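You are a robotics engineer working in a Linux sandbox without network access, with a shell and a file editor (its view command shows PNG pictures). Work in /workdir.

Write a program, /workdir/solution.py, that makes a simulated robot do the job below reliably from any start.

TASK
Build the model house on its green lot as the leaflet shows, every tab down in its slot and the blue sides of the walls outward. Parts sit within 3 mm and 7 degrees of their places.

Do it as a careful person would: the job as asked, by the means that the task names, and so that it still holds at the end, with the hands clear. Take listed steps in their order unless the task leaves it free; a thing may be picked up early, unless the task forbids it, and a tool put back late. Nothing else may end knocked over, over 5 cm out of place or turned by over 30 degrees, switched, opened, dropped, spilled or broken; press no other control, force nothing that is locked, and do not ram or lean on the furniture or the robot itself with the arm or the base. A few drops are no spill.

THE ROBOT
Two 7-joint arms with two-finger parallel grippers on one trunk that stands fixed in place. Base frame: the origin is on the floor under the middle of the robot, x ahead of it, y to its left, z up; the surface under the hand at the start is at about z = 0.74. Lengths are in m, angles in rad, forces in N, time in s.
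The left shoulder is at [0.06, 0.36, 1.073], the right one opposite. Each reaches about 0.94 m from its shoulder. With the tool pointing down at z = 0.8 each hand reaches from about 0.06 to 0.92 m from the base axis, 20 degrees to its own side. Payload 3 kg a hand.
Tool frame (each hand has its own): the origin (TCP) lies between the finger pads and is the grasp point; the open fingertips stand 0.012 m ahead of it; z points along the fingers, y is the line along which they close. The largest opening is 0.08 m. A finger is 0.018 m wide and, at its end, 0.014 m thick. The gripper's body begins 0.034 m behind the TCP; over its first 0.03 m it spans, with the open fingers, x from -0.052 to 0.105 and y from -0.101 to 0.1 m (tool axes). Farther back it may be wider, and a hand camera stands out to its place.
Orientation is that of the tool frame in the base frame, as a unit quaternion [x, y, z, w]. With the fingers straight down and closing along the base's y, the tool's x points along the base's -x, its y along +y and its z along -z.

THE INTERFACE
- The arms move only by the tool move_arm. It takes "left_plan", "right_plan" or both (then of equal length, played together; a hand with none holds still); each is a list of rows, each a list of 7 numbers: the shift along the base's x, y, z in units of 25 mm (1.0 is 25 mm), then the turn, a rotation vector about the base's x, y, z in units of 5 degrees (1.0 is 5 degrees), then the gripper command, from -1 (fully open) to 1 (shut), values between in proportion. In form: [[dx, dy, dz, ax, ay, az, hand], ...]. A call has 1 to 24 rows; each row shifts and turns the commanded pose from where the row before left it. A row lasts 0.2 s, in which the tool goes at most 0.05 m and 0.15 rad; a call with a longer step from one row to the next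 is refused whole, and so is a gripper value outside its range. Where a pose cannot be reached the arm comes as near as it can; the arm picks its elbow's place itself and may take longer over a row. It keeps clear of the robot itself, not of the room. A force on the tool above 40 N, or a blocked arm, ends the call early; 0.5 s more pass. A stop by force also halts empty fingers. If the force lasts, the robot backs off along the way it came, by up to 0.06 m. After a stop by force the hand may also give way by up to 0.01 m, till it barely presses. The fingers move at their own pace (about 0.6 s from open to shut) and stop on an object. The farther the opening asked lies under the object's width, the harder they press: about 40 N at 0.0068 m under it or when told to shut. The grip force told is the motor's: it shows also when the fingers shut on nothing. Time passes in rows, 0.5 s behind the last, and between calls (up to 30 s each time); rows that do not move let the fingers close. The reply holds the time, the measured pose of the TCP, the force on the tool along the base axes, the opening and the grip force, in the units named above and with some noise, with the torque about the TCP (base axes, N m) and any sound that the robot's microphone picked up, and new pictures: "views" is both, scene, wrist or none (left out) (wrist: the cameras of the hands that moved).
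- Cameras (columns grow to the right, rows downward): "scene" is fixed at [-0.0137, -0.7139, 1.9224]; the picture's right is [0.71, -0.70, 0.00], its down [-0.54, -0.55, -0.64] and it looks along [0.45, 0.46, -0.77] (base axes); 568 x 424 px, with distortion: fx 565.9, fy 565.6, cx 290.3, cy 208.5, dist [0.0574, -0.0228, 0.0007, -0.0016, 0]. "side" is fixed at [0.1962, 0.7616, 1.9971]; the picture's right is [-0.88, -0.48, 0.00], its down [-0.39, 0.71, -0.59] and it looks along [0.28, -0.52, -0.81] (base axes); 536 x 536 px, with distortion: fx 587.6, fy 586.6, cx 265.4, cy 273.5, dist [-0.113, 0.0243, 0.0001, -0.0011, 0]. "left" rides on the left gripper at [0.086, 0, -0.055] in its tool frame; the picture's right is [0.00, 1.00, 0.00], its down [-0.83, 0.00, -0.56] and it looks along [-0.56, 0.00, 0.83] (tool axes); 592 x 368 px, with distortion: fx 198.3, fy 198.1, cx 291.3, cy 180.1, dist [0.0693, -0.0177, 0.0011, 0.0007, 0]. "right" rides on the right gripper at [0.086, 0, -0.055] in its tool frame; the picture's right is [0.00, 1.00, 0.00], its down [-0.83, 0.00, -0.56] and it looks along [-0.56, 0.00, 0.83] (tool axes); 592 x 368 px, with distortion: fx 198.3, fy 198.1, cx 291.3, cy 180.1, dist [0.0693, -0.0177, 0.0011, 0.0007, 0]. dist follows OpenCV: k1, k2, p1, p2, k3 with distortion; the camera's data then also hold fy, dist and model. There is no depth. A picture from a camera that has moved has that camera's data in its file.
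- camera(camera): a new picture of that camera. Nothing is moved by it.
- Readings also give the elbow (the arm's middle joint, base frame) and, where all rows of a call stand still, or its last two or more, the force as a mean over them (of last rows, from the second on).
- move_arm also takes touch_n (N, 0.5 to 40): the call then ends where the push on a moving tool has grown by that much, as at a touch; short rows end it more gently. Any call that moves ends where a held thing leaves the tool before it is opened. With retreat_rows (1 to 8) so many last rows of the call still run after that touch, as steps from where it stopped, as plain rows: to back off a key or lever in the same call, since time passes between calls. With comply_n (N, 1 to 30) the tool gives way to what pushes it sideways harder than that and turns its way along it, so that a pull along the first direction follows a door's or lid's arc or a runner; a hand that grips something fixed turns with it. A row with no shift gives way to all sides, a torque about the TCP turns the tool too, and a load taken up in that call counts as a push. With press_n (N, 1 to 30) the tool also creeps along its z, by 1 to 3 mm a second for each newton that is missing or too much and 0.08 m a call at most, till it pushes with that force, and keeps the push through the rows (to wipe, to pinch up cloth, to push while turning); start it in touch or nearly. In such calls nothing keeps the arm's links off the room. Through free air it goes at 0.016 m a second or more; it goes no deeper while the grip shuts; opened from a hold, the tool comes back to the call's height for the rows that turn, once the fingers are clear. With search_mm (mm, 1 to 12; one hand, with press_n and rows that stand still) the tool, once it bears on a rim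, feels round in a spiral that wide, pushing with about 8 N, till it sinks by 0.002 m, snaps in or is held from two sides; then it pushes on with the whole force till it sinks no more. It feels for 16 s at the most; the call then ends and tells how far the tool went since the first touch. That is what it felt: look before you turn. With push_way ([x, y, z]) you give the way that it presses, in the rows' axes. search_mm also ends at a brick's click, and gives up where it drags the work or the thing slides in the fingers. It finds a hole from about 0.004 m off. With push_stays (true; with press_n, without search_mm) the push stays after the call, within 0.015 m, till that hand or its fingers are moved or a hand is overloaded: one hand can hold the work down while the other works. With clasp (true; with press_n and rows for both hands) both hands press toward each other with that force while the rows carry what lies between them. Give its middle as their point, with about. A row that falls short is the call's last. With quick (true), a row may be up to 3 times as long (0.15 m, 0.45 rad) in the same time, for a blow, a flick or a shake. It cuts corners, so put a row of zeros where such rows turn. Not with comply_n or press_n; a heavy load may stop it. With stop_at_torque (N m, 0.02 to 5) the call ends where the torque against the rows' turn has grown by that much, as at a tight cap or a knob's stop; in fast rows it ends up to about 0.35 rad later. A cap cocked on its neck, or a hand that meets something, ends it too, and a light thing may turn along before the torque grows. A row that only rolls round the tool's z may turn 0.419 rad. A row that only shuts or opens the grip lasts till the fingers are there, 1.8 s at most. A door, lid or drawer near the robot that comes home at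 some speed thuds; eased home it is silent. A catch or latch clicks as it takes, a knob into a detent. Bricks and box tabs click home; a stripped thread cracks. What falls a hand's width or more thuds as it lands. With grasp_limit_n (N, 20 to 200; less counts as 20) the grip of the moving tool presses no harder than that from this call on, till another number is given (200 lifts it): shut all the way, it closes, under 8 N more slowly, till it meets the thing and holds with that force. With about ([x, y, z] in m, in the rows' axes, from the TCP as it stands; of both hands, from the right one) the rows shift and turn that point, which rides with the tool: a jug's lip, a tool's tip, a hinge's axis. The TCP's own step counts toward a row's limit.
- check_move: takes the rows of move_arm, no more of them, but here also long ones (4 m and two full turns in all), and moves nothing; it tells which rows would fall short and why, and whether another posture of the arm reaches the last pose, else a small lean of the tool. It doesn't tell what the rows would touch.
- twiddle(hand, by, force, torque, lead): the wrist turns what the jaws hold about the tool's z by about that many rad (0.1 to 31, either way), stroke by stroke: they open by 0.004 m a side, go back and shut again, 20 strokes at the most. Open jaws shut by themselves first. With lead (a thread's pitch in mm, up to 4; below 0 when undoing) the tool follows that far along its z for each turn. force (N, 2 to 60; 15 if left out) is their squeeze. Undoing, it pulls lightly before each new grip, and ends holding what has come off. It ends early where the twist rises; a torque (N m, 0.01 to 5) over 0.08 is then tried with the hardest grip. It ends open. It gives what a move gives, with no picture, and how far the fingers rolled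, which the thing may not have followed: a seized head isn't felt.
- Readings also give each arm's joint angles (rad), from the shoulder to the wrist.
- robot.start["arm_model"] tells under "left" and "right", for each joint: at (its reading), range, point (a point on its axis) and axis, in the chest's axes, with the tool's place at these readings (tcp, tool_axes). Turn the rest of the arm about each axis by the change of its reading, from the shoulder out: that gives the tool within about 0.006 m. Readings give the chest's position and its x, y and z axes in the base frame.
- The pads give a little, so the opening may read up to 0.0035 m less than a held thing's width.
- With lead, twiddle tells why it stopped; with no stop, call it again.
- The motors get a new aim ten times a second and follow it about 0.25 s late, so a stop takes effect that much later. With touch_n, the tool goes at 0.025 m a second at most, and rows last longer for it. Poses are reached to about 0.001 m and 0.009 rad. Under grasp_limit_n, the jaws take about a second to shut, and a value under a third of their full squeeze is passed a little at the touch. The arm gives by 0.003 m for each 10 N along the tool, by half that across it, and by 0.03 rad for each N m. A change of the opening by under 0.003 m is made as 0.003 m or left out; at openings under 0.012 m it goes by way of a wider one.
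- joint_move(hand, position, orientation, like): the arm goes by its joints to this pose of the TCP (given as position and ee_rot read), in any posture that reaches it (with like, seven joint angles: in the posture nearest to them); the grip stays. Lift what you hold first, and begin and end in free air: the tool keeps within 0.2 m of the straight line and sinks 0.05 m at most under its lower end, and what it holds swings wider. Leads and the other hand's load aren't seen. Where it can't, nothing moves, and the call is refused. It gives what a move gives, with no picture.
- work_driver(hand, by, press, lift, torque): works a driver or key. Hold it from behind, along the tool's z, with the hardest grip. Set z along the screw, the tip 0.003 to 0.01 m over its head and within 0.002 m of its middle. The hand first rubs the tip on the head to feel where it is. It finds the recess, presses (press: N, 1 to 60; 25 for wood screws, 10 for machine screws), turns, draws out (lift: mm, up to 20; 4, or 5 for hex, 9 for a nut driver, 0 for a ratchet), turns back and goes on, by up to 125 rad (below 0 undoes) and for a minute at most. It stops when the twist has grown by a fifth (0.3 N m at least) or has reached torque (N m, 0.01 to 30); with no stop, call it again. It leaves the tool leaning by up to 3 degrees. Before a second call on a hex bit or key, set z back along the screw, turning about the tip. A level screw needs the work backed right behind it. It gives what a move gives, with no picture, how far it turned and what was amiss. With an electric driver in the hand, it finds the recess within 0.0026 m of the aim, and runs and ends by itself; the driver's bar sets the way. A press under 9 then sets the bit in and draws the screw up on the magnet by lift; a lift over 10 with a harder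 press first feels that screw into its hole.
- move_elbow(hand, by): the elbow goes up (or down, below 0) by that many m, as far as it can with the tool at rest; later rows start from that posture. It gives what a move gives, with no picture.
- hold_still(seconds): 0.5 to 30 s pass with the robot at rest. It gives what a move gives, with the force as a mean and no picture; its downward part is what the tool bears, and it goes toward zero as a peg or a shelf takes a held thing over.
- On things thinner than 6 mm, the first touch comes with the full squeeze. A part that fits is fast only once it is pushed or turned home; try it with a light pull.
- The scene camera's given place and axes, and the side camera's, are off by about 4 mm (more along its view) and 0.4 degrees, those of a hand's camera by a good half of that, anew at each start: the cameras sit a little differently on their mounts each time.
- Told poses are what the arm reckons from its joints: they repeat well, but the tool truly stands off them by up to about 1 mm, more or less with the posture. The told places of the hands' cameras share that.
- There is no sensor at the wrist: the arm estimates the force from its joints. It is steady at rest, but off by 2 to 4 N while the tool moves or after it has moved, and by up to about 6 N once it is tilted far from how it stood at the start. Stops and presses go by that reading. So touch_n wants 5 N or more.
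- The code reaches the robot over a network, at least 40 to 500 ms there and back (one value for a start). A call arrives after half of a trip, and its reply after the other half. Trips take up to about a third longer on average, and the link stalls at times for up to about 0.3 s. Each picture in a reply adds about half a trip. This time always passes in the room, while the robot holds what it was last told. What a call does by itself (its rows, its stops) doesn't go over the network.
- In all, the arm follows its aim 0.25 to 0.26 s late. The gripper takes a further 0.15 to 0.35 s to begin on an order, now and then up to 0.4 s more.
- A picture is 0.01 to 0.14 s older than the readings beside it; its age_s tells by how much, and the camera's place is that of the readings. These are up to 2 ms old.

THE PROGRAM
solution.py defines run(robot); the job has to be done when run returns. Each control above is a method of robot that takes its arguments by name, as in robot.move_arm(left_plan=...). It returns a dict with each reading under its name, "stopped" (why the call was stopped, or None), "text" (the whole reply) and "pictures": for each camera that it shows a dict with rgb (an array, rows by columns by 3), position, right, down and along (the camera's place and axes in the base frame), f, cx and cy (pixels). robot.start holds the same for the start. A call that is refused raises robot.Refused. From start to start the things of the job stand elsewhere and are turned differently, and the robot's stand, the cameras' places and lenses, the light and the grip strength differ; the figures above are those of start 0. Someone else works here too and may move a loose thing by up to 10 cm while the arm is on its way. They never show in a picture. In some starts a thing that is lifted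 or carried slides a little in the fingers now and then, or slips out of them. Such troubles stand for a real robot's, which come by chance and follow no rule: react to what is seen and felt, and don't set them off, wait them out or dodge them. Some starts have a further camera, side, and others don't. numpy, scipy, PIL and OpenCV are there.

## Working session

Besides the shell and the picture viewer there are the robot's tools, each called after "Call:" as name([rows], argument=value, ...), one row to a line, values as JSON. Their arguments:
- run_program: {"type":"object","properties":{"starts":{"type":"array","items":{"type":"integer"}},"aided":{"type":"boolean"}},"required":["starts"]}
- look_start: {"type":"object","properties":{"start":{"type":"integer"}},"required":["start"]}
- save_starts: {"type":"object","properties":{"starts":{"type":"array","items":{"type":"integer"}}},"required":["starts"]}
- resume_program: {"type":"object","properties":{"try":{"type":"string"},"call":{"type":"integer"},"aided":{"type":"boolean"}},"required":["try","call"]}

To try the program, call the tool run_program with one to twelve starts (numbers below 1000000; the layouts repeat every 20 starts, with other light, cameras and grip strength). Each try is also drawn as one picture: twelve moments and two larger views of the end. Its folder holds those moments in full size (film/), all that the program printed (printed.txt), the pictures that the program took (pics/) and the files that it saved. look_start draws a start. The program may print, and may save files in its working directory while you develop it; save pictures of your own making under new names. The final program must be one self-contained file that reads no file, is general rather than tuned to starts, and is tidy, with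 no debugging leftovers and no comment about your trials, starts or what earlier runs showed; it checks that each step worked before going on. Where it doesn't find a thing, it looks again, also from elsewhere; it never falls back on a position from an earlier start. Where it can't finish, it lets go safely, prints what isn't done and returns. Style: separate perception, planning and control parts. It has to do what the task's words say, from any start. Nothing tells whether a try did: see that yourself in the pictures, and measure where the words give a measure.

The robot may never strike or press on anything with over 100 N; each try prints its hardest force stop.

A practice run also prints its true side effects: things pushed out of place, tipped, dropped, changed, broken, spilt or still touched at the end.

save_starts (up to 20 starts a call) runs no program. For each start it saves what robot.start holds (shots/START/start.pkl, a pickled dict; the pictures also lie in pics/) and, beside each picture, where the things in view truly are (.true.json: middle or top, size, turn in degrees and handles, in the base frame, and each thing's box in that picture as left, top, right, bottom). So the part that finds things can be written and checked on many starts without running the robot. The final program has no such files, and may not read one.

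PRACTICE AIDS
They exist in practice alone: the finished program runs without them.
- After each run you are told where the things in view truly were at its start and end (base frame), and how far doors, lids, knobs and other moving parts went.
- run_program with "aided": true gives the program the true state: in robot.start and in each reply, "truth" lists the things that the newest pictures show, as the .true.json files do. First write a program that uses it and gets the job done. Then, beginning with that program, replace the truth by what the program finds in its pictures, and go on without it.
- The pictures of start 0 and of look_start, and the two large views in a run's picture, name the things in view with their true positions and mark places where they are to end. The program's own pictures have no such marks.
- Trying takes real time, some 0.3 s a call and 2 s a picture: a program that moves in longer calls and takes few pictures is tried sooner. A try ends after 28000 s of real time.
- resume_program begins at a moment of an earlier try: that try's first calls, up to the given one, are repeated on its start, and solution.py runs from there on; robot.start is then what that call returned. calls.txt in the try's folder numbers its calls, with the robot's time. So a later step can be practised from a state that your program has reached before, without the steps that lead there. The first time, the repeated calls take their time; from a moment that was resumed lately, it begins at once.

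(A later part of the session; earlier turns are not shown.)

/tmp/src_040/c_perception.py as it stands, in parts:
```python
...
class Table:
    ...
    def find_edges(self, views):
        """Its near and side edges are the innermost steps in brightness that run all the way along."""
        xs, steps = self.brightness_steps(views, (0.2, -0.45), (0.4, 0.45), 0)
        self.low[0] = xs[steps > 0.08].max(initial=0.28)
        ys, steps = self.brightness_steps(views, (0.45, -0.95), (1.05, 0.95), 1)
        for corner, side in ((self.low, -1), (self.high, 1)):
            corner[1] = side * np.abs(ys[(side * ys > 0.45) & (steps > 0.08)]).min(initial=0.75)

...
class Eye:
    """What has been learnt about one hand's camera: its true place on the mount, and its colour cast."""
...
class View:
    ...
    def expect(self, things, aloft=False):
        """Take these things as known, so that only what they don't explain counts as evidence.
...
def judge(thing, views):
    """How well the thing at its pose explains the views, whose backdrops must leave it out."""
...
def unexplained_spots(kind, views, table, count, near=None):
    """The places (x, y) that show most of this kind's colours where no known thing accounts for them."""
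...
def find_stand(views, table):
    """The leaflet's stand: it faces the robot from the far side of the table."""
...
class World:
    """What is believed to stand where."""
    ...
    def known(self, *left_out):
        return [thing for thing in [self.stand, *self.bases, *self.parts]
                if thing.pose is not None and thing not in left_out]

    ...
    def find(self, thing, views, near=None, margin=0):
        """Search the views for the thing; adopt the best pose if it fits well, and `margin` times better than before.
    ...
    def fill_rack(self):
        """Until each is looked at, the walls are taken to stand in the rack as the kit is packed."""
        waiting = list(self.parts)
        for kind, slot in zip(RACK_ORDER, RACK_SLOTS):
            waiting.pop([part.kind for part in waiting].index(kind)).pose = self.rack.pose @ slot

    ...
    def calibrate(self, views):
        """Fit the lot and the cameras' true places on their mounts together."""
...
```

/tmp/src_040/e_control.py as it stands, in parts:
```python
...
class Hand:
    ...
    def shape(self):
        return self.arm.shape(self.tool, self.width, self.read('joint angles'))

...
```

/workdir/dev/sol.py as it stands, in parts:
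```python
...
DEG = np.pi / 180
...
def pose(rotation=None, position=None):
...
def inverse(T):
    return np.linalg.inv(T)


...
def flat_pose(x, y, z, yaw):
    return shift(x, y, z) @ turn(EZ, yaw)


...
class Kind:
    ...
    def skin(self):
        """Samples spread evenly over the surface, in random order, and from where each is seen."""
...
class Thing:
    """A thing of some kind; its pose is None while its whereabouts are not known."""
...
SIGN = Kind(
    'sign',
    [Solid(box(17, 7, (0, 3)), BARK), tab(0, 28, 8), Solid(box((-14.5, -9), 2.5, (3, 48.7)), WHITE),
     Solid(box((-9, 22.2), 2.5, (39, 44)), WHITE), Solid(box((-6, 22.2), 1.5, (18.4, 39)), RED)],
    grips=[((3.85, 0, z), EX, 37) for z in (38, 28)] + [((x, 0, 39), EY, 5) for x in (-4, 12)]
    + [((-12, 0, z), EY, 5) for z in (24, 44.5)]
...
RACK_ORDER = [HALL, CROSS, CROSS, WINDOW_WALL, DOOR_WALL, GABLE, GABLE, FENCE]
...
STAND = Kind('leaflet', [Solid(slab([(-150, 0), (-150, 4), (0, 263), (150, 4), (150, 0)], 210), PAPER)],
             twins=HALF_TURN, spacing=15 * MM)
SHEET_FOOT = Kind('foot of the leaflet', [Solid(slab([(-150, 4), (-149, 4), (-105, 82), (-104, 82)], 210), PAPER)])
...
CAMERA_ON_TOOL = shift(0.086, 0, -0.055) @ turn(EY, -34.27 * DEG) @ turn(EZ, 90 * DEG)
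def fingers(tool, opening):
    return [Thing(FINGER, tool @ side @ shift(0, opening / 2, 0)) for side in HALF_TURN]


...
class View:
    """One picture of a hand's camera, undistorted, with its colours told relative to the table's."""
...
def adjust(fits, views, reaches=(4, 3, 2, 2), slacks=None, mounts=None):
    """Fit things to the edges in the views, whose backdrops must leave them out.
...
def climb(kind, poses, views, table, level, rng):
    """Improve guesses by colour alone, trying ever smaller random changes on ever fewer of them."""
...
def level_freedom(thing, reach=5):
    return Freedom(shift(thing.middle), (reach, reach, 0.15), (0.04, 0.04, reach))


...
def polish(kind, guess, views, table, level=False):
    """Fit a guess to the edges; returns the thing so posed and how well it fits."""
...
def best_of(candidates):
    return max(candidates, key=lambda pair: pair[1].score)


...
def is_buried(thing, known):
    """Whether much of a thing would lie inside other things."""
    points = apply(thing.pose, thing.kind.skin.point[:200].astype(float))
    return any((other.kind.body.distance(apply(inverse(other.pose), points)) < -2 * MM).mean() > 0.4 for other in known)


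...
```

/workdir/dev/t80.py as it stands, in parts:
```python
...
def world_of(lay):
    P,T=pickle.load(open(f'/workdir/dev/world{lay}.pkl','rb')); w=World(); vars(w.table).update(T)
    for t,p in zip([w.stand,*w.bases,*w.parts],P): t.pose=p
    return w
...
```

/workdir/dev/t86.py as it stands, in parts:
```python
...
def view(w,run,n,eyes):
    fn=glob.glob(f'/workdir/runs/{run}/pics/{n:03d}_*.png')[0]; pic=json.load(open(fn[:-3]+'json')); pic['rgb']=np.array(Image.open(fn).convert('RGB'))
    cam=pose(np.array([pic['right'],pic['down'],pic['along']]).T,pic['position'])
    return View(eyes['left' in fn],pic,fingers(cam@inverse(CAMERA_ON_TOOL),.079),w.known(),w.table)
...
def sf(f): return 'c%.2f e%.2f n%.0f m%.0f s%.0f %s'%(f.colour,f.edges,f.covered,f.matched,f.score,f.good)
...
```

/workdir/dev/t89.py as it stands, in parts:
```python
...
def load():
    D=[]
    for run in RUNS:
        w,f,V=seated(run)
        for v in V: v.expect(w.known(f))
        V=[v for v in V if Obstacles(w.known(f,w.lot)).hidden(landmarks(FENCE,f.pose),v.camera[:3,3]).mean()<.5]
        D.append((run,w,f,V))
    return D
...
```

```bash
cd /workdir; sed -n 1,68p src/c_perception.py; sed -n 172,263p src/c_perception.py; sed -n 433,500p src/c_perception.py
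```

```text
# =============================================================================================
# Perception
# =============================================================================================

# A colour is told relative to the table's: the logarithm of its brightness, and of its red and
# its blue over its green. Each paint is a mixture of (share, three means, three spreads).
PAINT_COLOURS = {
    TABLE: [(0.7, 0.0, 0.0, 0.0, 0.12, 0.012, 0.015), (0.3, -0.25, 0.005, -0.005, 0.22, 0.02, 0.025)],
    WHITE: [(0.42, 0.25, 0.03, -0.065, 0.18, 0.015, 0.02), (0.45, -0.25, 0.035, -0.075, 0.32, 0.025, 0.035),
            (0.13, -1.0, 0.05, -0.12, 0.3, 0.035, 0.035)],
    BLUE: [(0.68, -0.7, -0.23, 0.07, 0.32, 0.05, 0.038), (0.22, -0.95, -0.1, 0.02, 0.35, 0.07, 0.06),
           (0.1, -1.35, -0.27, 0.0, 0.25, 0.05, 0.06)],
    GLASS: [(0.6, -1.3, -0.26, -0.04, 0.3, 0.08, 0.09), (0.4, -1.1, 0.0, -0.05, 0.4, 0.1, 0.09)],
    RED: [(0.5, -0.55, 0.65, -0.06, 0.35, 0.22, 0.05), (0.25, -0.7, 0.35, -0.12, 0.5, 0.17, 0.08),
          (0.25, -1.3, 0.78, -0.22, 0.4, 0.1, 0.09)],
    WOOD: [(0.52, -0.05, 0.16, -0.29, 0.18, 0.025, 0.045), (0.36, -0.6, 0.17, -0.31, 0.35, 0.035, 0.055),
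           (0.12, -1.3, 0.23, -0.42, 0.3, 0.04, 0.06)],
    FLOOR: [(0.55, -0.3, 0.28, -0.37, 0.28, 0.04, 0.055), (0.45, -1.15, 0.23, -0.3, 0.35, 0.045, 0.07)],
    LAWN: [(0.8, -0.42, -0.25, -0.56, 0.16, 0.025, 0.04), (0.2, -0.8, -0.22, -0.53, 0.3, 0.05, 0.08)],
    SOIL: [(1.0, -1.35, 0.2, -0.16, 0.25, 0.07, 0.09)],
    SLOT: [(0.6, -1.35, 0.05, -0.34, 0.5, 0.2, 0.2), (0.4, -1.7, 0.11, -0.08, 0.5, 0.07, 0.08)],
    SLATE: [(0.7, -0.6, -0.01, 0.025, 0.18, 0.015, 0.018), (0.3, -1.1, 0.02, -0.03, 0.28, 0.05, 0.08)],
    PINK: [(1.0, -0.15, 0.39, 0.11, 0.24, 0.035, 0.03)],
    LEAF: [(0.7, -0.9, -0.27, -0.43, 0.25, 0.05, 0.07), (0.3, -1.45, -0.27, -0.43, 0.22, 0.06, 0.11)],
    BARK: [(1.0, -0.9, 0.2, -0.21, 0.3, 0.06, 0.07)],
    PAPER: [(0.7, 0.25, 0.04, -0.09, 0.2, 0.025, 0.04), (0.3, -0.3, 0.0, -0.15, 0.45, 0.12, 0.2)],
    BRICK: [(0.35, -1.1, -0.01, 0.02, 0.26, 0.02, 0.02), (0.35, -1.2, 0.03, -0.14, 0.22, 0.11, 0.07),
            (0.3, -1.6, -0.14, -0.2, 0.3, 0.09, 0.16)],
}
DARK_FLOOR = 8.0
# Colours are quantised on a scale that is finest near grey.
COLOUR_SCALE = np.array([2.0, 0.08, 0.08], np.float32)
COLOUR_LOW = np.array([-0.95, -2.8, -3.1], np.float32)
COLOUR_STEP = np.array([0.03, 0.1, 0.1], np.float32)
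COLOUR_BINS = (46, 62, 55)


def colour_odds():
    """For every paint, the log-likelihood of every quantised colour."""
    axes = [scale * np.sinh(low + step * (np.arange(bins) + 0.5))
            for scale, low, step, bins in zip(COLOUR_SCALE, COLOUR_LOW, COLOUR_STEP, COLOUR_BINS)]
    odds = np.zeros((len(PAINT_COLOURS) + 1, np.prod(COLOUR_BINS)), np.float32)
    for paint, mixture in PAINT_COLOURS.items():
        density = 0
        for share, *numbers in mixture:
            bells = [np.exp(-0.5 * ((axis - mean) / spread) ** 2) / (2.507 * spread)
                     for axis, mean, spread in zip(axes, numbers[:3], numbers[3:])]
            density = density + share * np.einsum('i,j,k->ijk', *bells).ravel()
        odds[paint] = np.log(density + 0.3)
    odds[ANYTHING] = 1.0
    return odds


def typical_tone(mixture):
    _, light, red, blue = mixture[0][:4]
    return np.exp(light - (red + blue) / 3 + np.array([red, 0, blue]))


COLOUR_ODDS = colour_odds()
PAINT_TONES = np.array([np.ones(3)] + [typical_tone(PAINT_COLOURS[paint]) for paint in sorted(PAINT_COLOURS)])


def colour_of(logs):
    return np.stack([logs.mean(-1), logs[..., 0] - logs[..., 1], logs[..., 2] - logs[..., 1]], -1)


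class View:
    """One picture of a hand's camera, undistorted, with its colours told relative to the table's."""

    def __init__(self, eye, picture, robot_parts, things, table):
        self.eye, self.slack, self.table = eye, np.eye(4), table
        axes = np.array([picture['right'], picture['down'], picture['along']]).T
        self.told = pose(Rotation.from_matrix(axes).as_matrix(), picture['position'])
        self.focal, self.centre = picture['f'], np.array([picture['cx'], picture['cy']]) - 0.5
        self.size = np.array(picture['rgb'].shape[1::-1])
        lenses = [np.array([[self.focal, 0, self.centre[0]], [0, focal_y, self.centre[1]], [0, 0, 1]])
                  for focal_y in (picture.get('fy', self.focal), self.focal)]
        maps = cv2.initUndistortRectifyMap(lenses[0], np.array(picture.get('dist', [0.0] * 5), float), None,
                                           lenses[1], tuple(self.size), cv2.CV_32FC1)
        rgb = cv2.remap(np.ascontiguousarray(picture['rgb']), *maps, cv2.INTER_CUBIC)
        self.blind = self.blind_spots(maps, robot_parts)
        self.rgb = cv2.GaussianBlur(rgb, (0, 0), 0.6)
        logs = np.log(self.rgb.astype(np.float32) + DARK_FLOOR)
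        self.table_colour = self.balance(logs, things)
        colours = colour_of(logs - self.table_colour.astype(np.float32))
        bins = ((np.arcsinh(colours / COLOUR_SCALE) - COLOUR_LOW) / COLOUR_STEP).astype(np.int32)
        self.code = np.ravel_multi_index(np.moveaxis(bins, -1, 0), COLOUR_BINS, mode='clip').astype(np.int32)
        self.backdrop = self.inland = self.odds = self.ceiling = None

    @property
    def camera(self):
        return self.told @ self.eye.mount @ self.slack

    def blank(self):
        shape = self.size[::-1]
        return Canvas((self.focal, self.centre), np.zeros(shape, np.uint8), np.full(shape, 0.1, np.float32))

    def blind_spots(self, maps, robot_parts):
        """Pixels that show the robot itself or lie outside the picture."""
        hidden = self.blank().draw(robot_parts, self.camera).nearness > 0.1
        hidden |= (maps[0] < 0) | (maps[0] > self.size[0] - 1) | (maps[1] < 0) | (maps[1] > 0.92 * self.size[1])
        hidden[[0, -1]] = hidden[:, [0, -1]] = True
        return cv2.dilate(hidden.astype(np.uint8), np.ones((7, 7), np.uint8)) > 0

    def bare_table(self):
        canvas, camera = self.blank(), self.camera.astype(np.float32)
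        across, down = [((np.arange(n) - c) / self.focal).astype(np.float32) for n, c in zip(self.size, self.centre)]
        rays = [row[0] * across + row[1] * down[:, None] + row[2] for row in camera[:3]]
        nearness = np.maximum(rays[2] / np.float32(self.table.height - camera[2, 3]), 0.1)
        canvas.paint[:] = TABLE
        for k in (0, 1):
            reach = camera[k, 3] + rays[k] / nearness
            canvas.paint[(reach < self.table.low[k]) | (reach > self.table.high[k])] = ANYTHING
        canvas.nearness[:] = nearness
        return canvas

    def balance(self, logs, things):
        """The table's colour in this picture: the commonest grey where the table ought to be."""
        logs = logs[::3, ::3][((self.bare_table().draw(things, self.camera).paint == TABLE) & ~self.blind)[::3, ::3]]
        colours, known = colour_of(logs), self.eye.table_colour
        if len(logs) < 300:
            return np.full(3, 4.9) if known is None else known
        cast = np.median(colours[:, 1:], 0) if known is None else colour_of(known)[1:]
        for tolerance in (0.04, 0.03, 0.02):
            grey = (np.abs(colours[:, 1:] - cast) < tolerance).all(1) & (colours[:, 0] > 4.1)
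            if grey.sum() < 300:
                return np.median(logs, 0) if known is None else known
            if known is None:
                cast = np.median(colours[grey, 1:], 0)
        tint = np.array([cast[0], 0, cast[1]])
        self.eye.table_colour = np.percentile(colours[grey, 0], 65) + tint - tint.mean()
        return self.eye.table_colour

    def expect(self, things, aloft=False):
        """Take these things as known, so that only what they don't explain counts as evidence.

        What shows against the unknown room counts for nothing, except when a thing held aloft is sought.
        """
        self.backdrop = self.bare_table().draw([thing for thing in things if thing.pose is not None], self.camera)
        self.backdrop.nearness[self.blind] = 1000
        self.backdrop.paint[self.backdrop.paint == PAPER] = ANYTHING
        nearby = [grow(self.backdrop.paint, np.ones((5, 5), np.uint8)) for grow in (cv2.dilate, cv2.erode)]
        self.inland = nearby[0] == nearby[1]
        self.ceiling = np.where(self.backdrop.paint == ANYTHING, np.float32(2 * aloft), np.float32(3))
        self.odds = np.max([COLOUR_ODDS[paint, self.code] - doubt
                            for paint, doubt in zip([self.backdrop.paint, *nearby], (0, 0.7, 0.7))], 0)

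    def pixels(self, local):
        """Pixel places of points in the camera's frame."""
        return local[..., :2] * (self.focal / np.maximum(local[..., 2:], 1e-3)) + self.centre

    def index(self, pixels):
        """Flat indices of pixel places; what falls outside lands on the blind border."""
        columns = np.clip(pixels[..., 0] + 0.5, 0, self.size[0] - 1).astype(np.int32)
        return np.clip(pixels[..., 1] + 0.5, 0, self.size[1] - 1).astype(np.int32) * self.size[0] + columns

    def evidence(self, local, paints):
        """How much better these paints explain the picture at these points, and which are in sight."""
def unexplained_spots(kind, views, table, count, near=None):
    """The places (x, y) that show most of this kind's colours where no known thing accounts for them."""
    cell = 6 * MM
    low, high = table.low, table.high
    if near is not None:
        low, high = np.maximum(low, near[0][:2] - near[1]), np.minimum(high, near[0][:2] + near[1])
    if (high - low < 2 * cell).any():
        return []
    grid = table.grid(low, high, cell)
    paints = np.flatnonzero(np.bincount(kind.skin.paint) > 0.15 * len(kind.skin.paint))
    strength = np.zeros(grid.shape[:2], np.float32)
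    for height in (6, 20, 35, 55, 75, 100):
        total, seen = 0, 1
        for view in views:
            local = apply(inverse(view.camera).astype(np.float32), grid + np.float32(height * MM) * EZ)
            gains, in_sight = zip(*[view.evidence(local, paint) for paint in paints])
            total, seen = total + np.max(gains, 0), seen + in_sight[0]
        strength = np.maximum(strength, total / seen - 0.5)
    strength = cv2.GaussianBlur(strength.astype(np.float32), (0, 0), 0.35 * kind.body.radius / cell)
    spots = []
    while len(spots) < count and strength.max() > 0.02:
        spots.append(grid[np.unravel_index(strength.argmax(), strength.shape)][:2].astype(float))
        strength[np.linalg.norm(grid[..., :2] - spots[-1], axis=2) < 0.9 * kind.body.radius] = 0
    return spots


def scatter(poses, middle, shifts, turns, rng):
    """The poses with random shifts and random turns about the given middle, of these spreads."""
    turned = poses.copy()
    turned[:, :3, :3] = Rotation.from_rotvec(rng.normal(size=(len(poses), 3)) * turns).as_matrix() @ poses[:, :3, :3]
    turned[:, :3, 3] += (poses[:, :3, :3] - turned[:, :3, :3]) @ middle + rng.normal(size=(len(poses), 3)) * shifts
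    return turned


def distinct(kind, poses, scores, count, apart):
    """The best poses that do not just repeat one another."""
    probes = np.c_[kind.body.middle + np.vstack([np.eye(3), -np.eye(3)]) * 0.7 * kind.body.radius, np.ones(6)].T
    if kind.is_round:
        probes = probes[:, [2, 5]]
    order = np.argsort(-scores)[:50 * count]
    marks = (poses[order] @ probes)[:, :3]
    alive, chosen = np.ones(len(order), bool), []
    while alive.any() and len(chosen) < count:
        chosen.append(order[alive.argmax()])
        for twin in kind.twins[:2]:
            alive &= np.linalg.norm(marks - (poses[chosen[-1]] @ twin @ probes)[:3], axis=1).max(1) > apart
    return poses[chosen]


def climb(kind, poses, views, table, level, rng):
    """Improve guesses by colour alone, trying ever smaller random changes on ever fewer of them."""
    radius, middle = kind.body.radius, kind.body.middle
    poses = distinct(kind, poses, colour_scores(kind, poses, views, 100)[0], 24, 0.5 * radius)
    for size, count, samples in ((0.2, 24, 100), (0.15, 16, 150), (0.1, 12, 200), (0.08, 8, 300), (0.05, 6, 400),
                                 (0.035, 5, 500), (0.025, 4, 600), (0.015, 4, 800)):
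        poses, brood = poses[:count], 600 // count // (1 + samples // 400)
        tilting = (np.arange(brood * len(poses)) % 2)[:, None] * (not level)
        spread = np.where(np.arange(brood * len(poses)) % brood, size, 0)[:, None] * np.where(EZ, tilting, 1)
        turns = 1.3 * spread[:, :1] * np.where(EZ, 1, tilting)
        tries = scatter(np.repeat(poses, brood, 0), middle, spread * radius, turns, rng)
        if not level:
            tries[:, 2, 3] += np.maximum(0, np.minimum(table.height, np.repeat(lowest(kind, poses), brood))
                                         - lowest(kind, tries))
        scores = colour_scores(kind, tries, views, samples)[0].reshape(len(poses), brood)
        best = scores.argmax(1) + brood * np.arange(len(poses))
        poses = distinct(kind, tries[best], scores.max(1), count, 0.15 * radius)
    return poses
```

```bash
cd /workdir/dev; sed -n 124,163p ../src/c_perception.py; sed -n '/^def find_stand/,/^class World/p' ../src/c_perception.py; sed -n '/    def picture/,/^    def [a-z]/p' ../src/e_control.py; cat > t96.py <<'E'
from t86 import *
run='041_start264'
def sweep(w,ns,eyes): return [view(w,run,n,eyes) for n in ns]
w=World(); eyes=[Eye(),Eye()]; V=sweep(w,(2,3,6,7,9,10,13,14),eyes)
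w.table.find_edges(V); print(w.table.low,w.table.high,world_of(4).table.low,world_of(4).table.high)
w.stand.pose=find_stand(V,w.table); print('stand',w.stand.pose[:3,[0,3]].T,world_of(4).stand.pose[:3,[0,3]].T)
def f(t):
    r=w.find(t,V); print(t.kind.name,r,t.pose is not None and sf(judge(t,V)),flush=True)
f(w.lot); w.calibrate(V); f(w.rack); f(w.strip); w.fill_rack()
for p in sorted((p for p in w.parts if p.kind not in RACK_ORDER),key=lambda p:-p.kind.skin.area): f(p)
sign=[p for p in w.parts if p.kind is SIGN][0]
for v in V: v.expect(w.known(sign))
print(np.array(unexplained_spots(SIGN,V,w.table,20)))
pickle.dump(([t.pose for t in [w.stand,*w.bases,*w.parts]],{k:v for k,v in vars(w.table).items() if k!='bases'},eyes),open('/tmp/w264.pkl','wb'))
E
python t96.py; python - <<'E'
import cv2,numpy as np,glob
ims=[cv2.imread(glob.glob(f'/workdir/runs/041_start264/pics/{n:03d}_*.png')[0])[::-1,::-1] for n in (6,14,18,106)]
cv2.imwrite('/workdir/v/a.png',np.vstack([np.hstack(ims[:2]),np.hstack(ims[2:])]))
E
```

```text
class Table:
    """The table top: its height, the corners of the part known to be there, and the flat bases that stand on it."""

    def __init__(self, bases):
        self.height, self.low, self.high = 0.74, np.array([0.35, -0.55]), np.array([1.1, 0.55])
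        self.bases = bases

    def support(self, point):
        """The height of the level surface under a point."""
        under = [base for base in self.bases if base.pose is not None
                 and (np.abs(apply(inverse(base.pose), point)) < base.kind.body.high)[:2].all()]
        return max((base.pose[2, 3] for base in under), default=self.height)

    def grid(self, low, high, cell):
        xs, ys = [np.arange(low[k], high[k], cell) for k in (0, 1)]
        return np.stack(np.meshgrid(xs, ys, [self.height], indexing='ij'), -1)[:, :, 0].astype(np.float32)

    def inset(self, points):
        """How far points lie inside the edges."""
        return np.minimum(points[..., :2] - self.low, self.high - points[..., :2]).min(-1)

    def find_edges(self, views):
        """Its near and side edges are the innermost steps in brightness that run all the way along."""
        xs, steps = self.brightness_steps(views, (0.2, -0.45), (0.4, 0.45), 0)
        self.low[0] = xs[steps > 0.08].max(initial=0.28)
        ys, steps = self.brightness_steps(views, (0.45, -0.95), (1.05, 0.95), 1)
        for corner, side in ((self.low, -1), (self.high, 1)):
            corner[1] = side * np.abs(ys[(side * ys > 0.45) & (steps > 0.08)]).min(initial=0.75)

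    def brightness_steps(self, views, low, high, axis):
        """Places along one axis, and the typical change in brightness at each."""
        grid, steps = np.moveaxis(self.grid(low, high, 5 * MM), axis, 1), []
        for view in views:
            local = apply(inverse(view.camera), grid)
            index = view.index(view.pixels(local))
            light = np.where(view.blind.take(index) | (local[..., 2] < 0.05), np.nan, view.rgb[..., 1].take(index))
            steps.append(np.abs(np.log((light[:, 2:] + DARK_FLOOR) / (light[:, :-2] + DARK_FLOOR))))
        return grid[0, 1:-1, axis], np.ma.median(np.ma.masked_invalid(np.vstack(steps)), 0).filled(0)


def find_stand(views, table):
    """The leaflet's stand: it faces the robot from the far side of the table."""
    for view in views:
        view.expect([])
    poses = np.array([flat_pose(x, y, table.height, yaw * DEG) for x in np.arange(0.9, 1.25, 0.025)
                      for y in np.arange(-0.4, 0.41, 0.05) for yaw in range(-30, 31, 10)])
    guesses = climb(SHEET_FOOT, poses, views, table, True, np.random.default_rng(0))
    return best_of(polish(STAND, guess, views, table, True) for guess in guesses)[0].pose


class World:
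    def picture(self, hand, world):
        picture = self.robot.camera(camera=hand.name)['pictures'][hand.name]
        robot_parts = fingers(hand.tool, hand.width) + self.other(hand).shape
        return View(hand.eye, picture, robot_parts, world.known(), world.table)
[ 0.28  -0.595] [1.1 0.7] [ 0.28  -0.595] [1.1  0.69]
stand [[ 0.98   0.201 -0.   ]
 [ 1.006  0.096  0.74 ]] [[ 0.977  0.213 -0.001]
 [ 1.008  0.095  0.741]]
lot (np.True_, array([0.621, 0.037, 0.749])) c2.57 e0.78 n112877 m9688 s211146 True
rack (True, array([0.53 , 0.386, 0.747])) c2.07 e0.77 n27699 m1476 s42374 True
strip (True, array([ 0.575, -0.269,  0.747])) c2.60 e0.88 n35820 m3572 s86467 True
roof (True, array([ 0.776, -0.299,  0.763])) c2.50 e0.72 n25367 m2209 s39542 True
chimney (True, array([ 0.574, -0.145,  0.803])) c1.80 e0.86 n6540 m923 s11120 True
porch (True, array([ 0.756, -0.113,  0.765])) c1.78 e0.66 n3321 m824 s3298 True
cherry tree (True, array([ 0.396, -0.486,  0.773])) c2.66 e0.78 n1803 m153 s3510 True
cypress (True, array([ 0.617, -0.507,  0.75 ])) c2.41 e0.71 n2694 m420 s3941 True
cypress (True, array([ 0.479, -0.253,  0.751])) c2.45 e0.87 n1924 m326 s4282 True
sign (True, array([ 0.402, -0.372,  0.766])) c1.61 e0.73 n883 m307 s987 True
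[[ 0.538  0.455]
 [ 0.4   -0.373]
 [ 0.586  0.389]
 [ 0.532  0.317]
 [ 0.55   0.419]
 [ 0.556  0.341]
 [ 0.556  0.389]
 [ 0.52  -0.229]
 [ 0.526 -0.199]
 [ 0.526 -0.313]
 [ 0.532 -0.355]
 [ 0.55   0.293]
 [ 0.526 -0.283]
 [ 0.508  0.449]
 [ 0.514  0.293]
 [ 0.538 -0.385]
 [ 0.52   0.419]
 [ 0.538 -0.253]
 [ 0.526 -0.169]
 [ 0.508 -0.337]]
```

View /workdir/v/a.png

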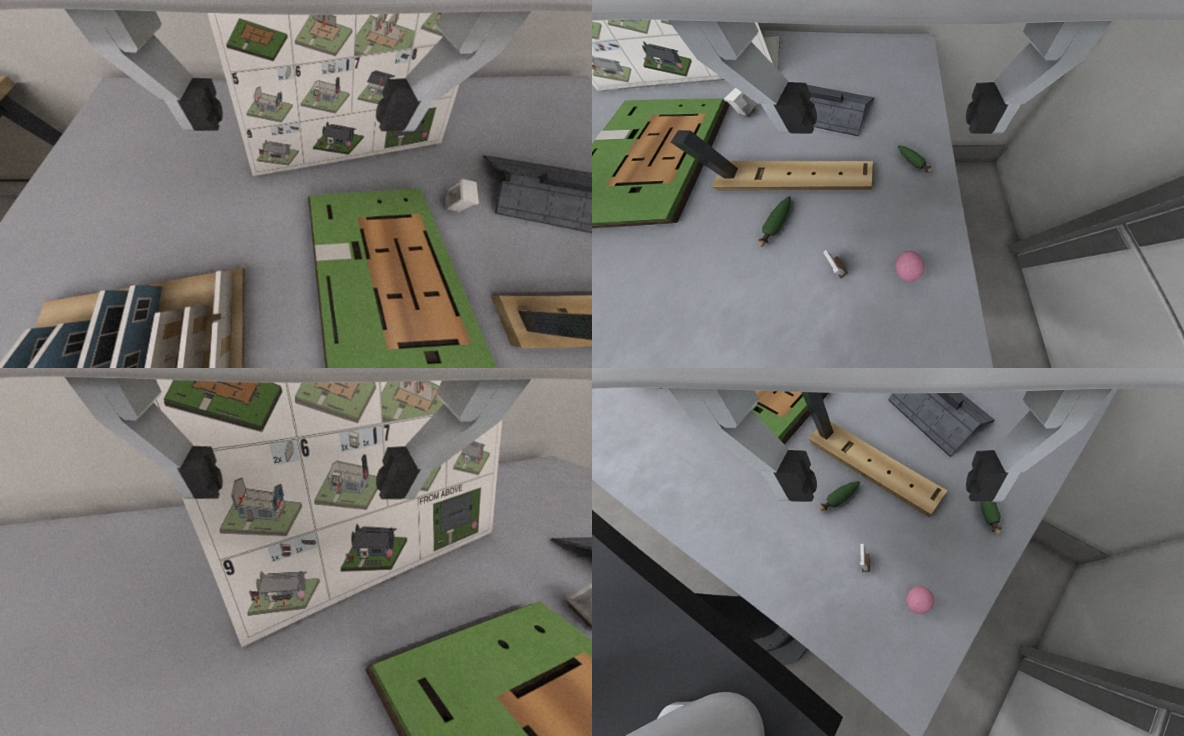

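```bash
cd /workdir/dev; sed -n '/    def shape/,/^    def [a-z]/p' ../src/e_control.py; cat > t97.py <<'E'
from t86 import *
import os
def picof(fn):
    pic=json.load(open(fn[:-3]+'json')); pic['rgb']=np.array(Image.open(fn).convert('RGB'))
    return pic,pose(np.array([pic['right'],pic['down'],pic['along']]).T,pic['position'])@inverse(CAMERA_ON_TOOL)
def sweep(w,run,eyes,first=1,width=.0799):
    fs=[f for f in sorted(glob.glob(f'/workdir/runs/{run}/pics/*.png')) if int(os.path.basename(f)[:3])>=first][:8]; P=[picof(f) for f in fs]; V=[]
    for k,(pic,tool) in enumerate(P):
        V.append(View(eyes[k%2],pic,fingers(tool,width)+arms[1-k%2].shape(P[k^1][1],width),w.known(),w.table))
    return V
def stand(views,table,seed):
    for view in views: view.expect([])
    poses=np.array([flat_pose(x,y,table.height,yaw*DEG) for x in np.arange(0.9,1.25,0.025) for y in np.arange(-0.4,0.41,0.05) for yaw in range(-30,31,10)])
    return [polish(STAND,g,views,table,True) for g in climb(SHEET_FOOT,poses,views,table,True,np.random.default_rng(seed))]
def xyz(T): return '%.3f %.3f %.0f'%(T[0,3],T[1,3],np.arctan2(T[1,0],T[0,0])/DEG)
if __name__=='__main__':
    run='041_start264'; w=World(); eyes=[Eye(),Eye()]; V=sweep(w,run,eyes); w.table.find_edges(V); print(w.table.low,w.table.high)
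    for seed in range(int(sys.argv[1]),12,2):
        R=stand(V,w.table,seed); print(seed,xyz(best_of(R)[0].pose),'||',' | '.join(xyz(t.pose)+' e%.2f s%.0f'%(f.edges,f.score) for t,f in R),flush=True)
E
(timeout 500 python t97.py 0 > /tmp/o0 2>&1 & timeout 500 python t97.py 1 > /tmp/o1 2>&1; wait); cat /tmp/o0 /tmp/o1
```

```text
    def shape(self):
        return self.arm.shape(self.tool, self.width, self.read('joint angles'))

    @property
    def slouch(self):
[ 0.28  -0.595] [1.1 0.7]
0 1.027 0.087 6 || 1.027 0.087 6 e0.37 s18173 | 1.092 0.064 -4 e0.24 s4731 | 1.099 0.113 1 e0.26 s5141
2 1.006 0.096 12 || 1.006 0.096 12 e0.71 s75515 | 1.025 0.088 6 e0.38 s20149 | 1.092 0.065 -4 e0.24 s4415
4 1.006 0.096 12 || 1.006 0.096 12 e0.71 s75858 | 1.028 0.086 6 e0.36 s17346 | 1.079 0.059 -7 e0.27 s6352 | 1.066 0.130 -18 e0.25 s5380
6 1.029 0.086 6 || 1.029 0.086 6 e0.36 s16764 | 1.014 0.095 17 e0.35 s16086 | 1.086 0.078 -2 e0.22 s4028 | 1.044 0.131 -4 e0.26 s6910
8 1.006 0.096 12 || 1.006 0.096 12 e0.71 s75852 | 1.093 0.072 -2 e0.22 s4025 | 1.065 0.110 18 e0.28 s7015
10 1.006 0.096 12 || 1.006 0.096 12 e0.71 s75650 | 1.046 0.113 14 e0.28 s8742 | 1.079 0.058 -7 e0.27 s6440
[ 0.28  -0.595] [1.1 0.7]
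1 1.006 0.096 12 || 1.006 0.096 12 e0.71 s75682 | 1.039 0.093 8 e0.30 s10624 | 1.079 0.059 -7 e0.27 s6347 | 1.072 0.026 32 e0.22 s4200
3 1.006 0.096 12 || 1.006 0.096 12 e0.71 s75591 | 1.052 0.104 14 e0.31 s9956 | 1.078 0.068 -5 e0.24 s5018
5 1.006 0.096 12 || 1.006 0.096 12 e0.71 s75672 | 1.028 0.086 6 e0.36 s16861 | 1.019 0.113 22 e0.30 s11147 | 1.091 0.064 -4 e0.24 s4600
7 1.006 0.096 12 || 1.006 0.096 12 e0.71 s75569 | 1.041 0.081 4 e0.33 s12988 | 1.077 0.137 -16 e0.23 s4524
9 1.006 0.096 12 || 1.006 0.096 12 e0.71 s75580 | 1.084 0.058 -7 e0.26 s5567 | 1.094 0.103 -1 e0.23 s4116
11 1.006 0.096 12 || 1.006 0.096 12 e0.71 s75659 | 1.029 0.086 6 e0.36 s16821 | 1.094 0.068 -4 e0.23 s4340 | 1.050 0.147 -2 e0.26 s6370
```

```bash
cd /workdir/dev; cat > t98.py <<'E'
from t97 import *
run='041_start264'; w=World(); eyes=[Eye(),Eye()]; V=sweep(w,run,eyes); w.table.find_edges(V)
w.stand.pose=best_of(stand(V,w.table,0))[0].pose; print(xyz(w.stand.pose))
if sys.argv[1]=='0':
    t=Thing(STAND,w.stand.pose)
    for k in range(6):
        t,f=polish(STAND,t.pose,V,w.table,True); print('again',xyz(t.pose),sf(f))
    t=Thing(STAND,w.stand.pose)
    for k in range(3):
        adjust({t:level_freedom(t,20)},V,(16,12,8,6,4,3,2)); print('wide',xyz(t.pose),sf(judge(t,V)))
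else:
    def f(t):
        r=w.find(t,V); print(t.kind.name,r,t.pose is not None and sf(judge(t,V)),flush=True)
    f(w.lot); w.calibrate(V); f(w.rack); f(w.strip); w.fill_rack()
    L=sorted((p for p in w.parts if p.kind not in RACK_ORDER),key=lambda p:-p.kind.skin.area)
    for p in L[:-1]: f(p)
    _t=turn_over
    def turn_over(*a,**k):
        r=_t(*a,**k); print('   cand',r[0].middle,sf(r[1]),is_buried(r[0],w.known())); return r
    import t80; t80.turn_over=turn_over
    f(L[-1]); print(np.array(unexplained_spots(SIGN,V,w.table,20)).round(2).tolist())
    for first in (63,95):
        U=sweep(w,run,eyes,first); L[-1].pose=None; print(first,w.find(L[-1],U)); print(np.array(unexplained_spots(SIGN,U,w.table,12)).round(2).tolist())
E
(timeout 500 python t98.py 0 > /tmp/o0 2>&1 & timeout 500 python t98.py 1 > /tmp/o1 2>&1; wait); cat /tmp/o0 /tmp/o1
```

```text
1.027 0.087 6
again 1.025 0.088 6 c1.12 e0.38 n84174 m1296 s19881 False
again 1.024 0.088 7 c1.10 e0.39 n85095 m1340 s20882 False
again 1.022 0.089 7 c1.10 e0.39 n85115 m1342 s20952 False
again 1.021 0.089 7 c1.09 e0.39 n86023 m1338 s20726 False
again 1.018 0.091 8 c1.10 e0.43 n87439 m1477 s25671 False
again 1.014 0.093 9 c1.20 e0.46 n89447 m1605 s32320 False
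wide 1.006 0.096 12 c1.11 e0.71 n93874 m2472 s75398 True
wide 1.006 0.096 12 c1.11 e0.71 n93902 m2487 s76147 True
wide 1.006 0.095 12 c1.12 e0.71 n93929 m2512 s76509 True
1.027 0.087 6
lot (np.True_, array([0.621, 0.037, 0.749])) c2.57 e0.78 n112866 m9452 s208579 True
rack (True, array([0.53 , 0.386, 0.747])) c2.06 e0.77 n27704 m1480 s42156 True
strip (True, array([ 0.575, -0.269,  0.747])) c2.60 e0.88 n35838 m3566 s86496 True
roof (True, array([ 0.776, -0.299,  0.763])) c2.50 e0.72 n25413 m2208 s39553 True
chimney (True, array([ 0.574, -0.145,  0.803])) c1.80 e0.86 n6533 m925 s11181 True
porch (True, array([ 0.756, -0.113,  0.765])) c1.79 e0.66 n3314 m816 s3316 True
cherry tree (True, array([ 0.396, -0.486,  0.773])) c2.68 e0.78 n1794 m146 s3483 True
cypress (True, array([ 0.617, -0.507,  0.75 ])) c2.37 e0.67 n2700 m386 s3425 True
cypress (True, array([ 0.479, -0.253,  0.751])) c2.44 e0.87 n1924 m316 s4303 True
   cand [0.835 0.222 0.758] c0.53 e0.46 n785 m302 s173 False False
   cand [0.835 0.222 0.758] c0.54 e0.45 n799 m292 s165 False False
   cand [0.844 0.189 0.753] c0.45 e0.43 n902 m321 s157 False False
   cand [0.873 0.101 0.745] c0.06 e0.36 n1243 m311 s90 False False
   cand [0.876 0.103 0.743] c0.19 e0.35 n1074 m286 s92 False False
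   cand [0.847 0.192 0.751] c0.44 e0.41 n957 m321 s154 False False
   cand [0.835 0.237 0.755] c0.37 e0.37 n1157 m333 s140 False False
   cand [0.853 0.089 0.758] c-0.02 e0.40 n901 m294 s67 False False
   cand [0.886 0.036 0.744] c0.16 e0.36 n927 m273 s77 False False
sign (np.False_, array([0.835, 0.222, 0.758])) False
[[0.83, 0.24], [0.83, 0.21], [0.84, 0.15], [0.85, 0.12], [0.86, 0.09], [0.85, 0.18], [0.83, 0.27], [0.86, 0.06], [0.87, 0.03], [0.82, 0.18], [0.4, -0.37], [0.54, 0.45], [0.8, 0.23], [0.59, 0.39], [0.53, 0.32], [0.87, 0.0], [0.55, 0.42], [0.56, 0.34], [0.56, 0.39], [0.54, 0.29]]
   cand [0.832 0.229 0.762] c0.21 e0.39 n1256 m316 s135 False False
   cand [0.841 0.19  0.757] c0.43 e0.40 n1360 m337 s201 False False
   cand [0.838 0.191 0.757] c0.57 e0.39 n1225 m299 s198 False False
   cand [0.867 0.115 0.752] c-0.06 e0.27 n1342 m189 s44 False False
   cand [0.852 0.104 0.753] c0.16 e0.41 n1007 m284 s113 False False
   cand [0.834 0.236 0.756] c0.17 e0.36 n1456 m311 s123 False False
   cand [0.854 0.098 0.756] c0.16 e0.40 n1033 m305 s109 False False
   cand [0.831 0.241 0.763] c0.27 e0.34 n1000 m227 s90 False False
   cand [0.831 0.204 0.768] c0.19 e0.43 n1164 m310 s150 False False
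63 (np.False_, array([0.841, 0.19 , 0.757]))
[[0.83, 0.24], [0.84, 0.16], [0.84, 0.21], [0.85, 0.13], [0.86, 0.1], [0.83, 0.27], [0.86, 0.07], [0.8, 0.24], [0.82, 0.18], [0.4, -0.36], [0.86, 0.04], [0.39, -0.33]]
   cand [0.832 0.22  0.767] c0.77 e0.46 n663 m211 s179 False False
   cand [0.84  0.16  0.759] c0.60 e0.30 n436 m114 s44 False False
   cand [0.856 0.09  0.755] c0.47 e0.36 n491 m133 s61 False False
   cand [0.836 0.218 0.762] c0.75 e0.45 n662 m212 s170 False False
   cand [0.844 0.197 0.755] c0.70 e0.40 n714 m209 s137 False False
   cand [0.873 0.097 0.746] c0.17 e0.34 n770 m181 s60 False False
   cand [0.856 0.055 0.76 ] c0.61 e0.47 n298 m129 s73 False False
   cand [0.826 0.2   0.773] c0.52 e0.49 n633 m197 s152 False False
   cand [0.855 0.04  0.758] c0.25 e0.47 n297 m124 s49 False False
95 (np.False_, array([0.832, 0.22 , 0.767]))
[[0.83, 0.24], [0.84, 0.14], [0.85, 0.11], [0.83, 0.21], [0.84, 0.17], [0.86, 0.08], [0.86, 0.05], [0.8, 0.24], [0.86, 0.02], [0.84, 0.26], [0.4, -0.37], [0.81, 0.18]]
```

```bash
cd /workdir; md5sum solution.py /tmp/solution_040.py; grep -n "def find_stand" -A75 src/c_perception.py; cat dev/t97.py dev/t98.py
```

```text
1a03c1334dd41767ea148948a34590c8  solution.py
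1a03c1334dd41767ea148948a34590c8  /tmp/solution_040.py
636:def find_stand(views, table):
637-    """The leaflet's stand: it faces the robot from the far side of the table."""
638-    for view in views:
639-        view.expect([])
640-    poses = np.array([flat_pose(x, y, table.height, yaw * DEG) for x in np.arange(0.9, 1.25, 0.025)
641-                      for y in np.arange(-0.4, 0.41, 0.05) for yaw in range(-30, 31, 10)])
642-    guesses = climb(SHEET_FOOT, poses, views, table, True, np.random.default_rng(0))
643-    return best_of(polish(STAND, guess, views, table, True) for guess in guesses)[0].pose
644-
645-
646-class World:
647-    """What is believed to stand where."""
648-
649-    def __init__(self):
650-        self.stand, self.lot, self.rack, self.strip = [Thing(kind) for kind in (STAND, LOT, RACK, STRIP)]
651-        self.bases = [self.lot, self.rack, self.strip]
652-        self.table = Table(self.bases)
653-        self.parts = [Thing(kind) for kind, _, _ in LEAFLET_STEPS]
654-
655-    def known(self, *left_out):
656-        return [thing for thing in [self.stand, *self.bases, *self.parts]
657-                if thing.pose is not None and thing not in left_out]
658-
659-    def riders(self, base, within=4 * MM):
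660-        """The parts that stand in the slots of a base."""
661-        if base.pose is None:
662-            return []
663-        return [part for part in self.parts if part.pose is not None and any(
664-            name == part.kind.name and distance_between(base.pose @ at, part.pose) < within
665-            for name, at in base.kind.berths)]
666-
667-    def is_slotted(self, part):
668-        return any(part in self.riders(base, 10 * MM) and lowest(part.kind, part.pose) < base.pose[2, 3] - 2.5 * MM
669-                   for base in self.bases)
670-
671-    def move(self, thing, to):
672-        for rider in self.riders(thing):
673-            rider.pose = to @ inverse(thing.pose) @ rider.pose
674-        thing.pose = to
675-
676-    def forget(self, thing):
677-        """Give up the place of a part; a base keeps its own till it is found, for the sake of its riders."""
678-        if thing not in self.bases:
679-            thing.pose = None
680-
681-    def find(self, thing, views, near=None, margin=0):
682-        """Search the views for the thing; adopt the best pose if it fits well, and `margin` times better than before.
683-
684-        Returns whether it does, and where the best pose lies (None if nothing looks like the thing).
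685-        """
686-        known = self.known(thing, *self.riders(thing))
687-        found = search(thing.kind, views, known, self.table, near, thing in self.bases, thing.pose)
688-        if found is None:
689-            return False, None
690-        best, fit = self.fit_loaded(thing, found[0].pose, views, known) if thing in self.bases else found
691-        unmistakable = thing is self.lot and thing.pose is None and fit.plausible and fit.colour > 2
692-        sure = unmistakable or fit.good and (not margin or fit.score > margin * judge(thing, views).score)
693-        if sure:
694-            self.move(thing, best.pose)
695-        if sure and thing in self.parts:
696-            self.check_ends(thing, views)
697-            self.settle(thing)
698-        return sure, best.middle
699-
700-    def settle(self, part):
701-        """A part that is seen just above the table, or a little way into it, lies on it."""
702-        rise = lowest(part.kind, part.pose) - self.table.height
703-        if rise < 2.5 * MM:
704-            part.pose = shift(0, 0, -rise) @ part.pose
705-
706-    def fit_loaded(self, base, at, views, known):
707-        """Fit a base with the parts that stand in it: they hide much of it, and tell which end is which."""
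708-        if base.pose is not None:
709-            cargo = [(rider.kind, inverse(base.pose) @ rider.pose) for rider in self.riders(base)]
710-            at = min(at @ HALF_TURN, key=lambda T: angle_between(T, base.pose))
711-        else:
from t86 import *
import os
def picof(fn):
    pic=json.load(open(fn[:-3]+'json')); pic['rgb']=np.array(Image.open(fn).convert('RGB'))
    return pic,pose(np.array([pic['right'],pic['down'],pic['along']]).T,pic['position'])@inverse(CAMERA_ON_TOOL)
def sweep(w,run,eyes,first=1,width=.0799):
    fs=[f for f in sorted(glob.glob(f'/workdir/runs/{run}/pics/*.png')) if int(os.path.basename(f)[:3])>=first][:8]; P=[picof(f) for f in fs]; V=[]
    for k,(pic,tool) in enumerate(P):
        V.append(View(eyes[k%2],pic,fingers(tool,width)+arms[1-k%2].shape(P[k^1][1],width),w.known(),w.table))
    return V
def stand(views,table,seed):
    for view in views: view.expect([])
    poses=np.array([flat_pose(x,y,table.height,yaw*DEG) for x in np.arange(0.9,1.25,0.025) for y in np.arange(-0.4,0.41,0.05) for yaw in range(-30,31,10)])
    return [polish(STAND,g,views,table,True) for g in climb(SHEET_FOOT,poses,views,table,True,np.random.default_rng(seed))]
def xyz(T): return '%.3f %.3f %.0f'%(T[0,3],T[1,3],np.arctan2(T[1,0],T[0,0])/DEG)
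if __name__=='__main__':
    run='041_start264'; w=World(); eyes=[Eye(),Eye()]; V=sweep(w,run,eyes); w.table.find_edges(V); print(w.table.low,w.table.high)
    for seed in range(int(sys.argv[1]),12,2):
        R=stand(V,w.table,seed); print(seed,xyz(best_of(R)[0].pose),'||',' | '.join(xyz(t.pose)+' e%.2f s%.0f'%(f.edges,f.score) for t,f in R),flush=True)
from t97 import *
run='041_start264'; w=World(); eyes=[Eye(),Eye()]; V=sweep(w,run,eyes); w.table.find_edges(V)
w.stand.pose=best_of(stand(V,w.table,0))[0].pose; print(xyz(w.stand.pose))
if sys.argv[1]=='0':
    t=Thing(STAND,w.stand.pose)
    for k in range(6):
        t,f=polish(STAND,t.pose,V,w.table,True); print('again',xyz(t.pose),sf(f))
    t=Thing(STAND,w.stand.pose)
    for k in range(3):
        adjust({t:level_freedom(t,20)},V,(16,12,8,6,4,3,2)); print('wide',xyz(t.pose),sf(judge(t,V)))
else:
    def f(t):
        r=w.find(t,V); print(t.kind.name,r,t.pose is not None and sf(judge(t,V)),flush=True)
    f(w.lot); w.calibrate(V); f(w.rack); f(w.strip); w.fill_rack()
    L=sorted((p for p in w.parts if p.kind not in RACK_ORDER),key=lambda p:-p.kind.skin.area)
    for p in L[:-1]: f(p)
    _t=turn_over
    def turn_over(*a,**k):
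        r=_t(*a,**k); print('   cand',r[0].middle,sf(r[1]),is_buried(r[0],w.known())); return r
    import t80; t80.turn_over=turn_over
    f(L[-1]); print(np.array(unexplained_spots(SIGN,V,w.table,20)).round(2).tolist())
    for first in (63,95):
        U=sweep(w,run,eyes,first); L[-1].pose=None; print(first,w.find(L[-1],U)); print(np.array(unexplained_spots(SIGN,U,w.table,12)).round(2).tolist())
```

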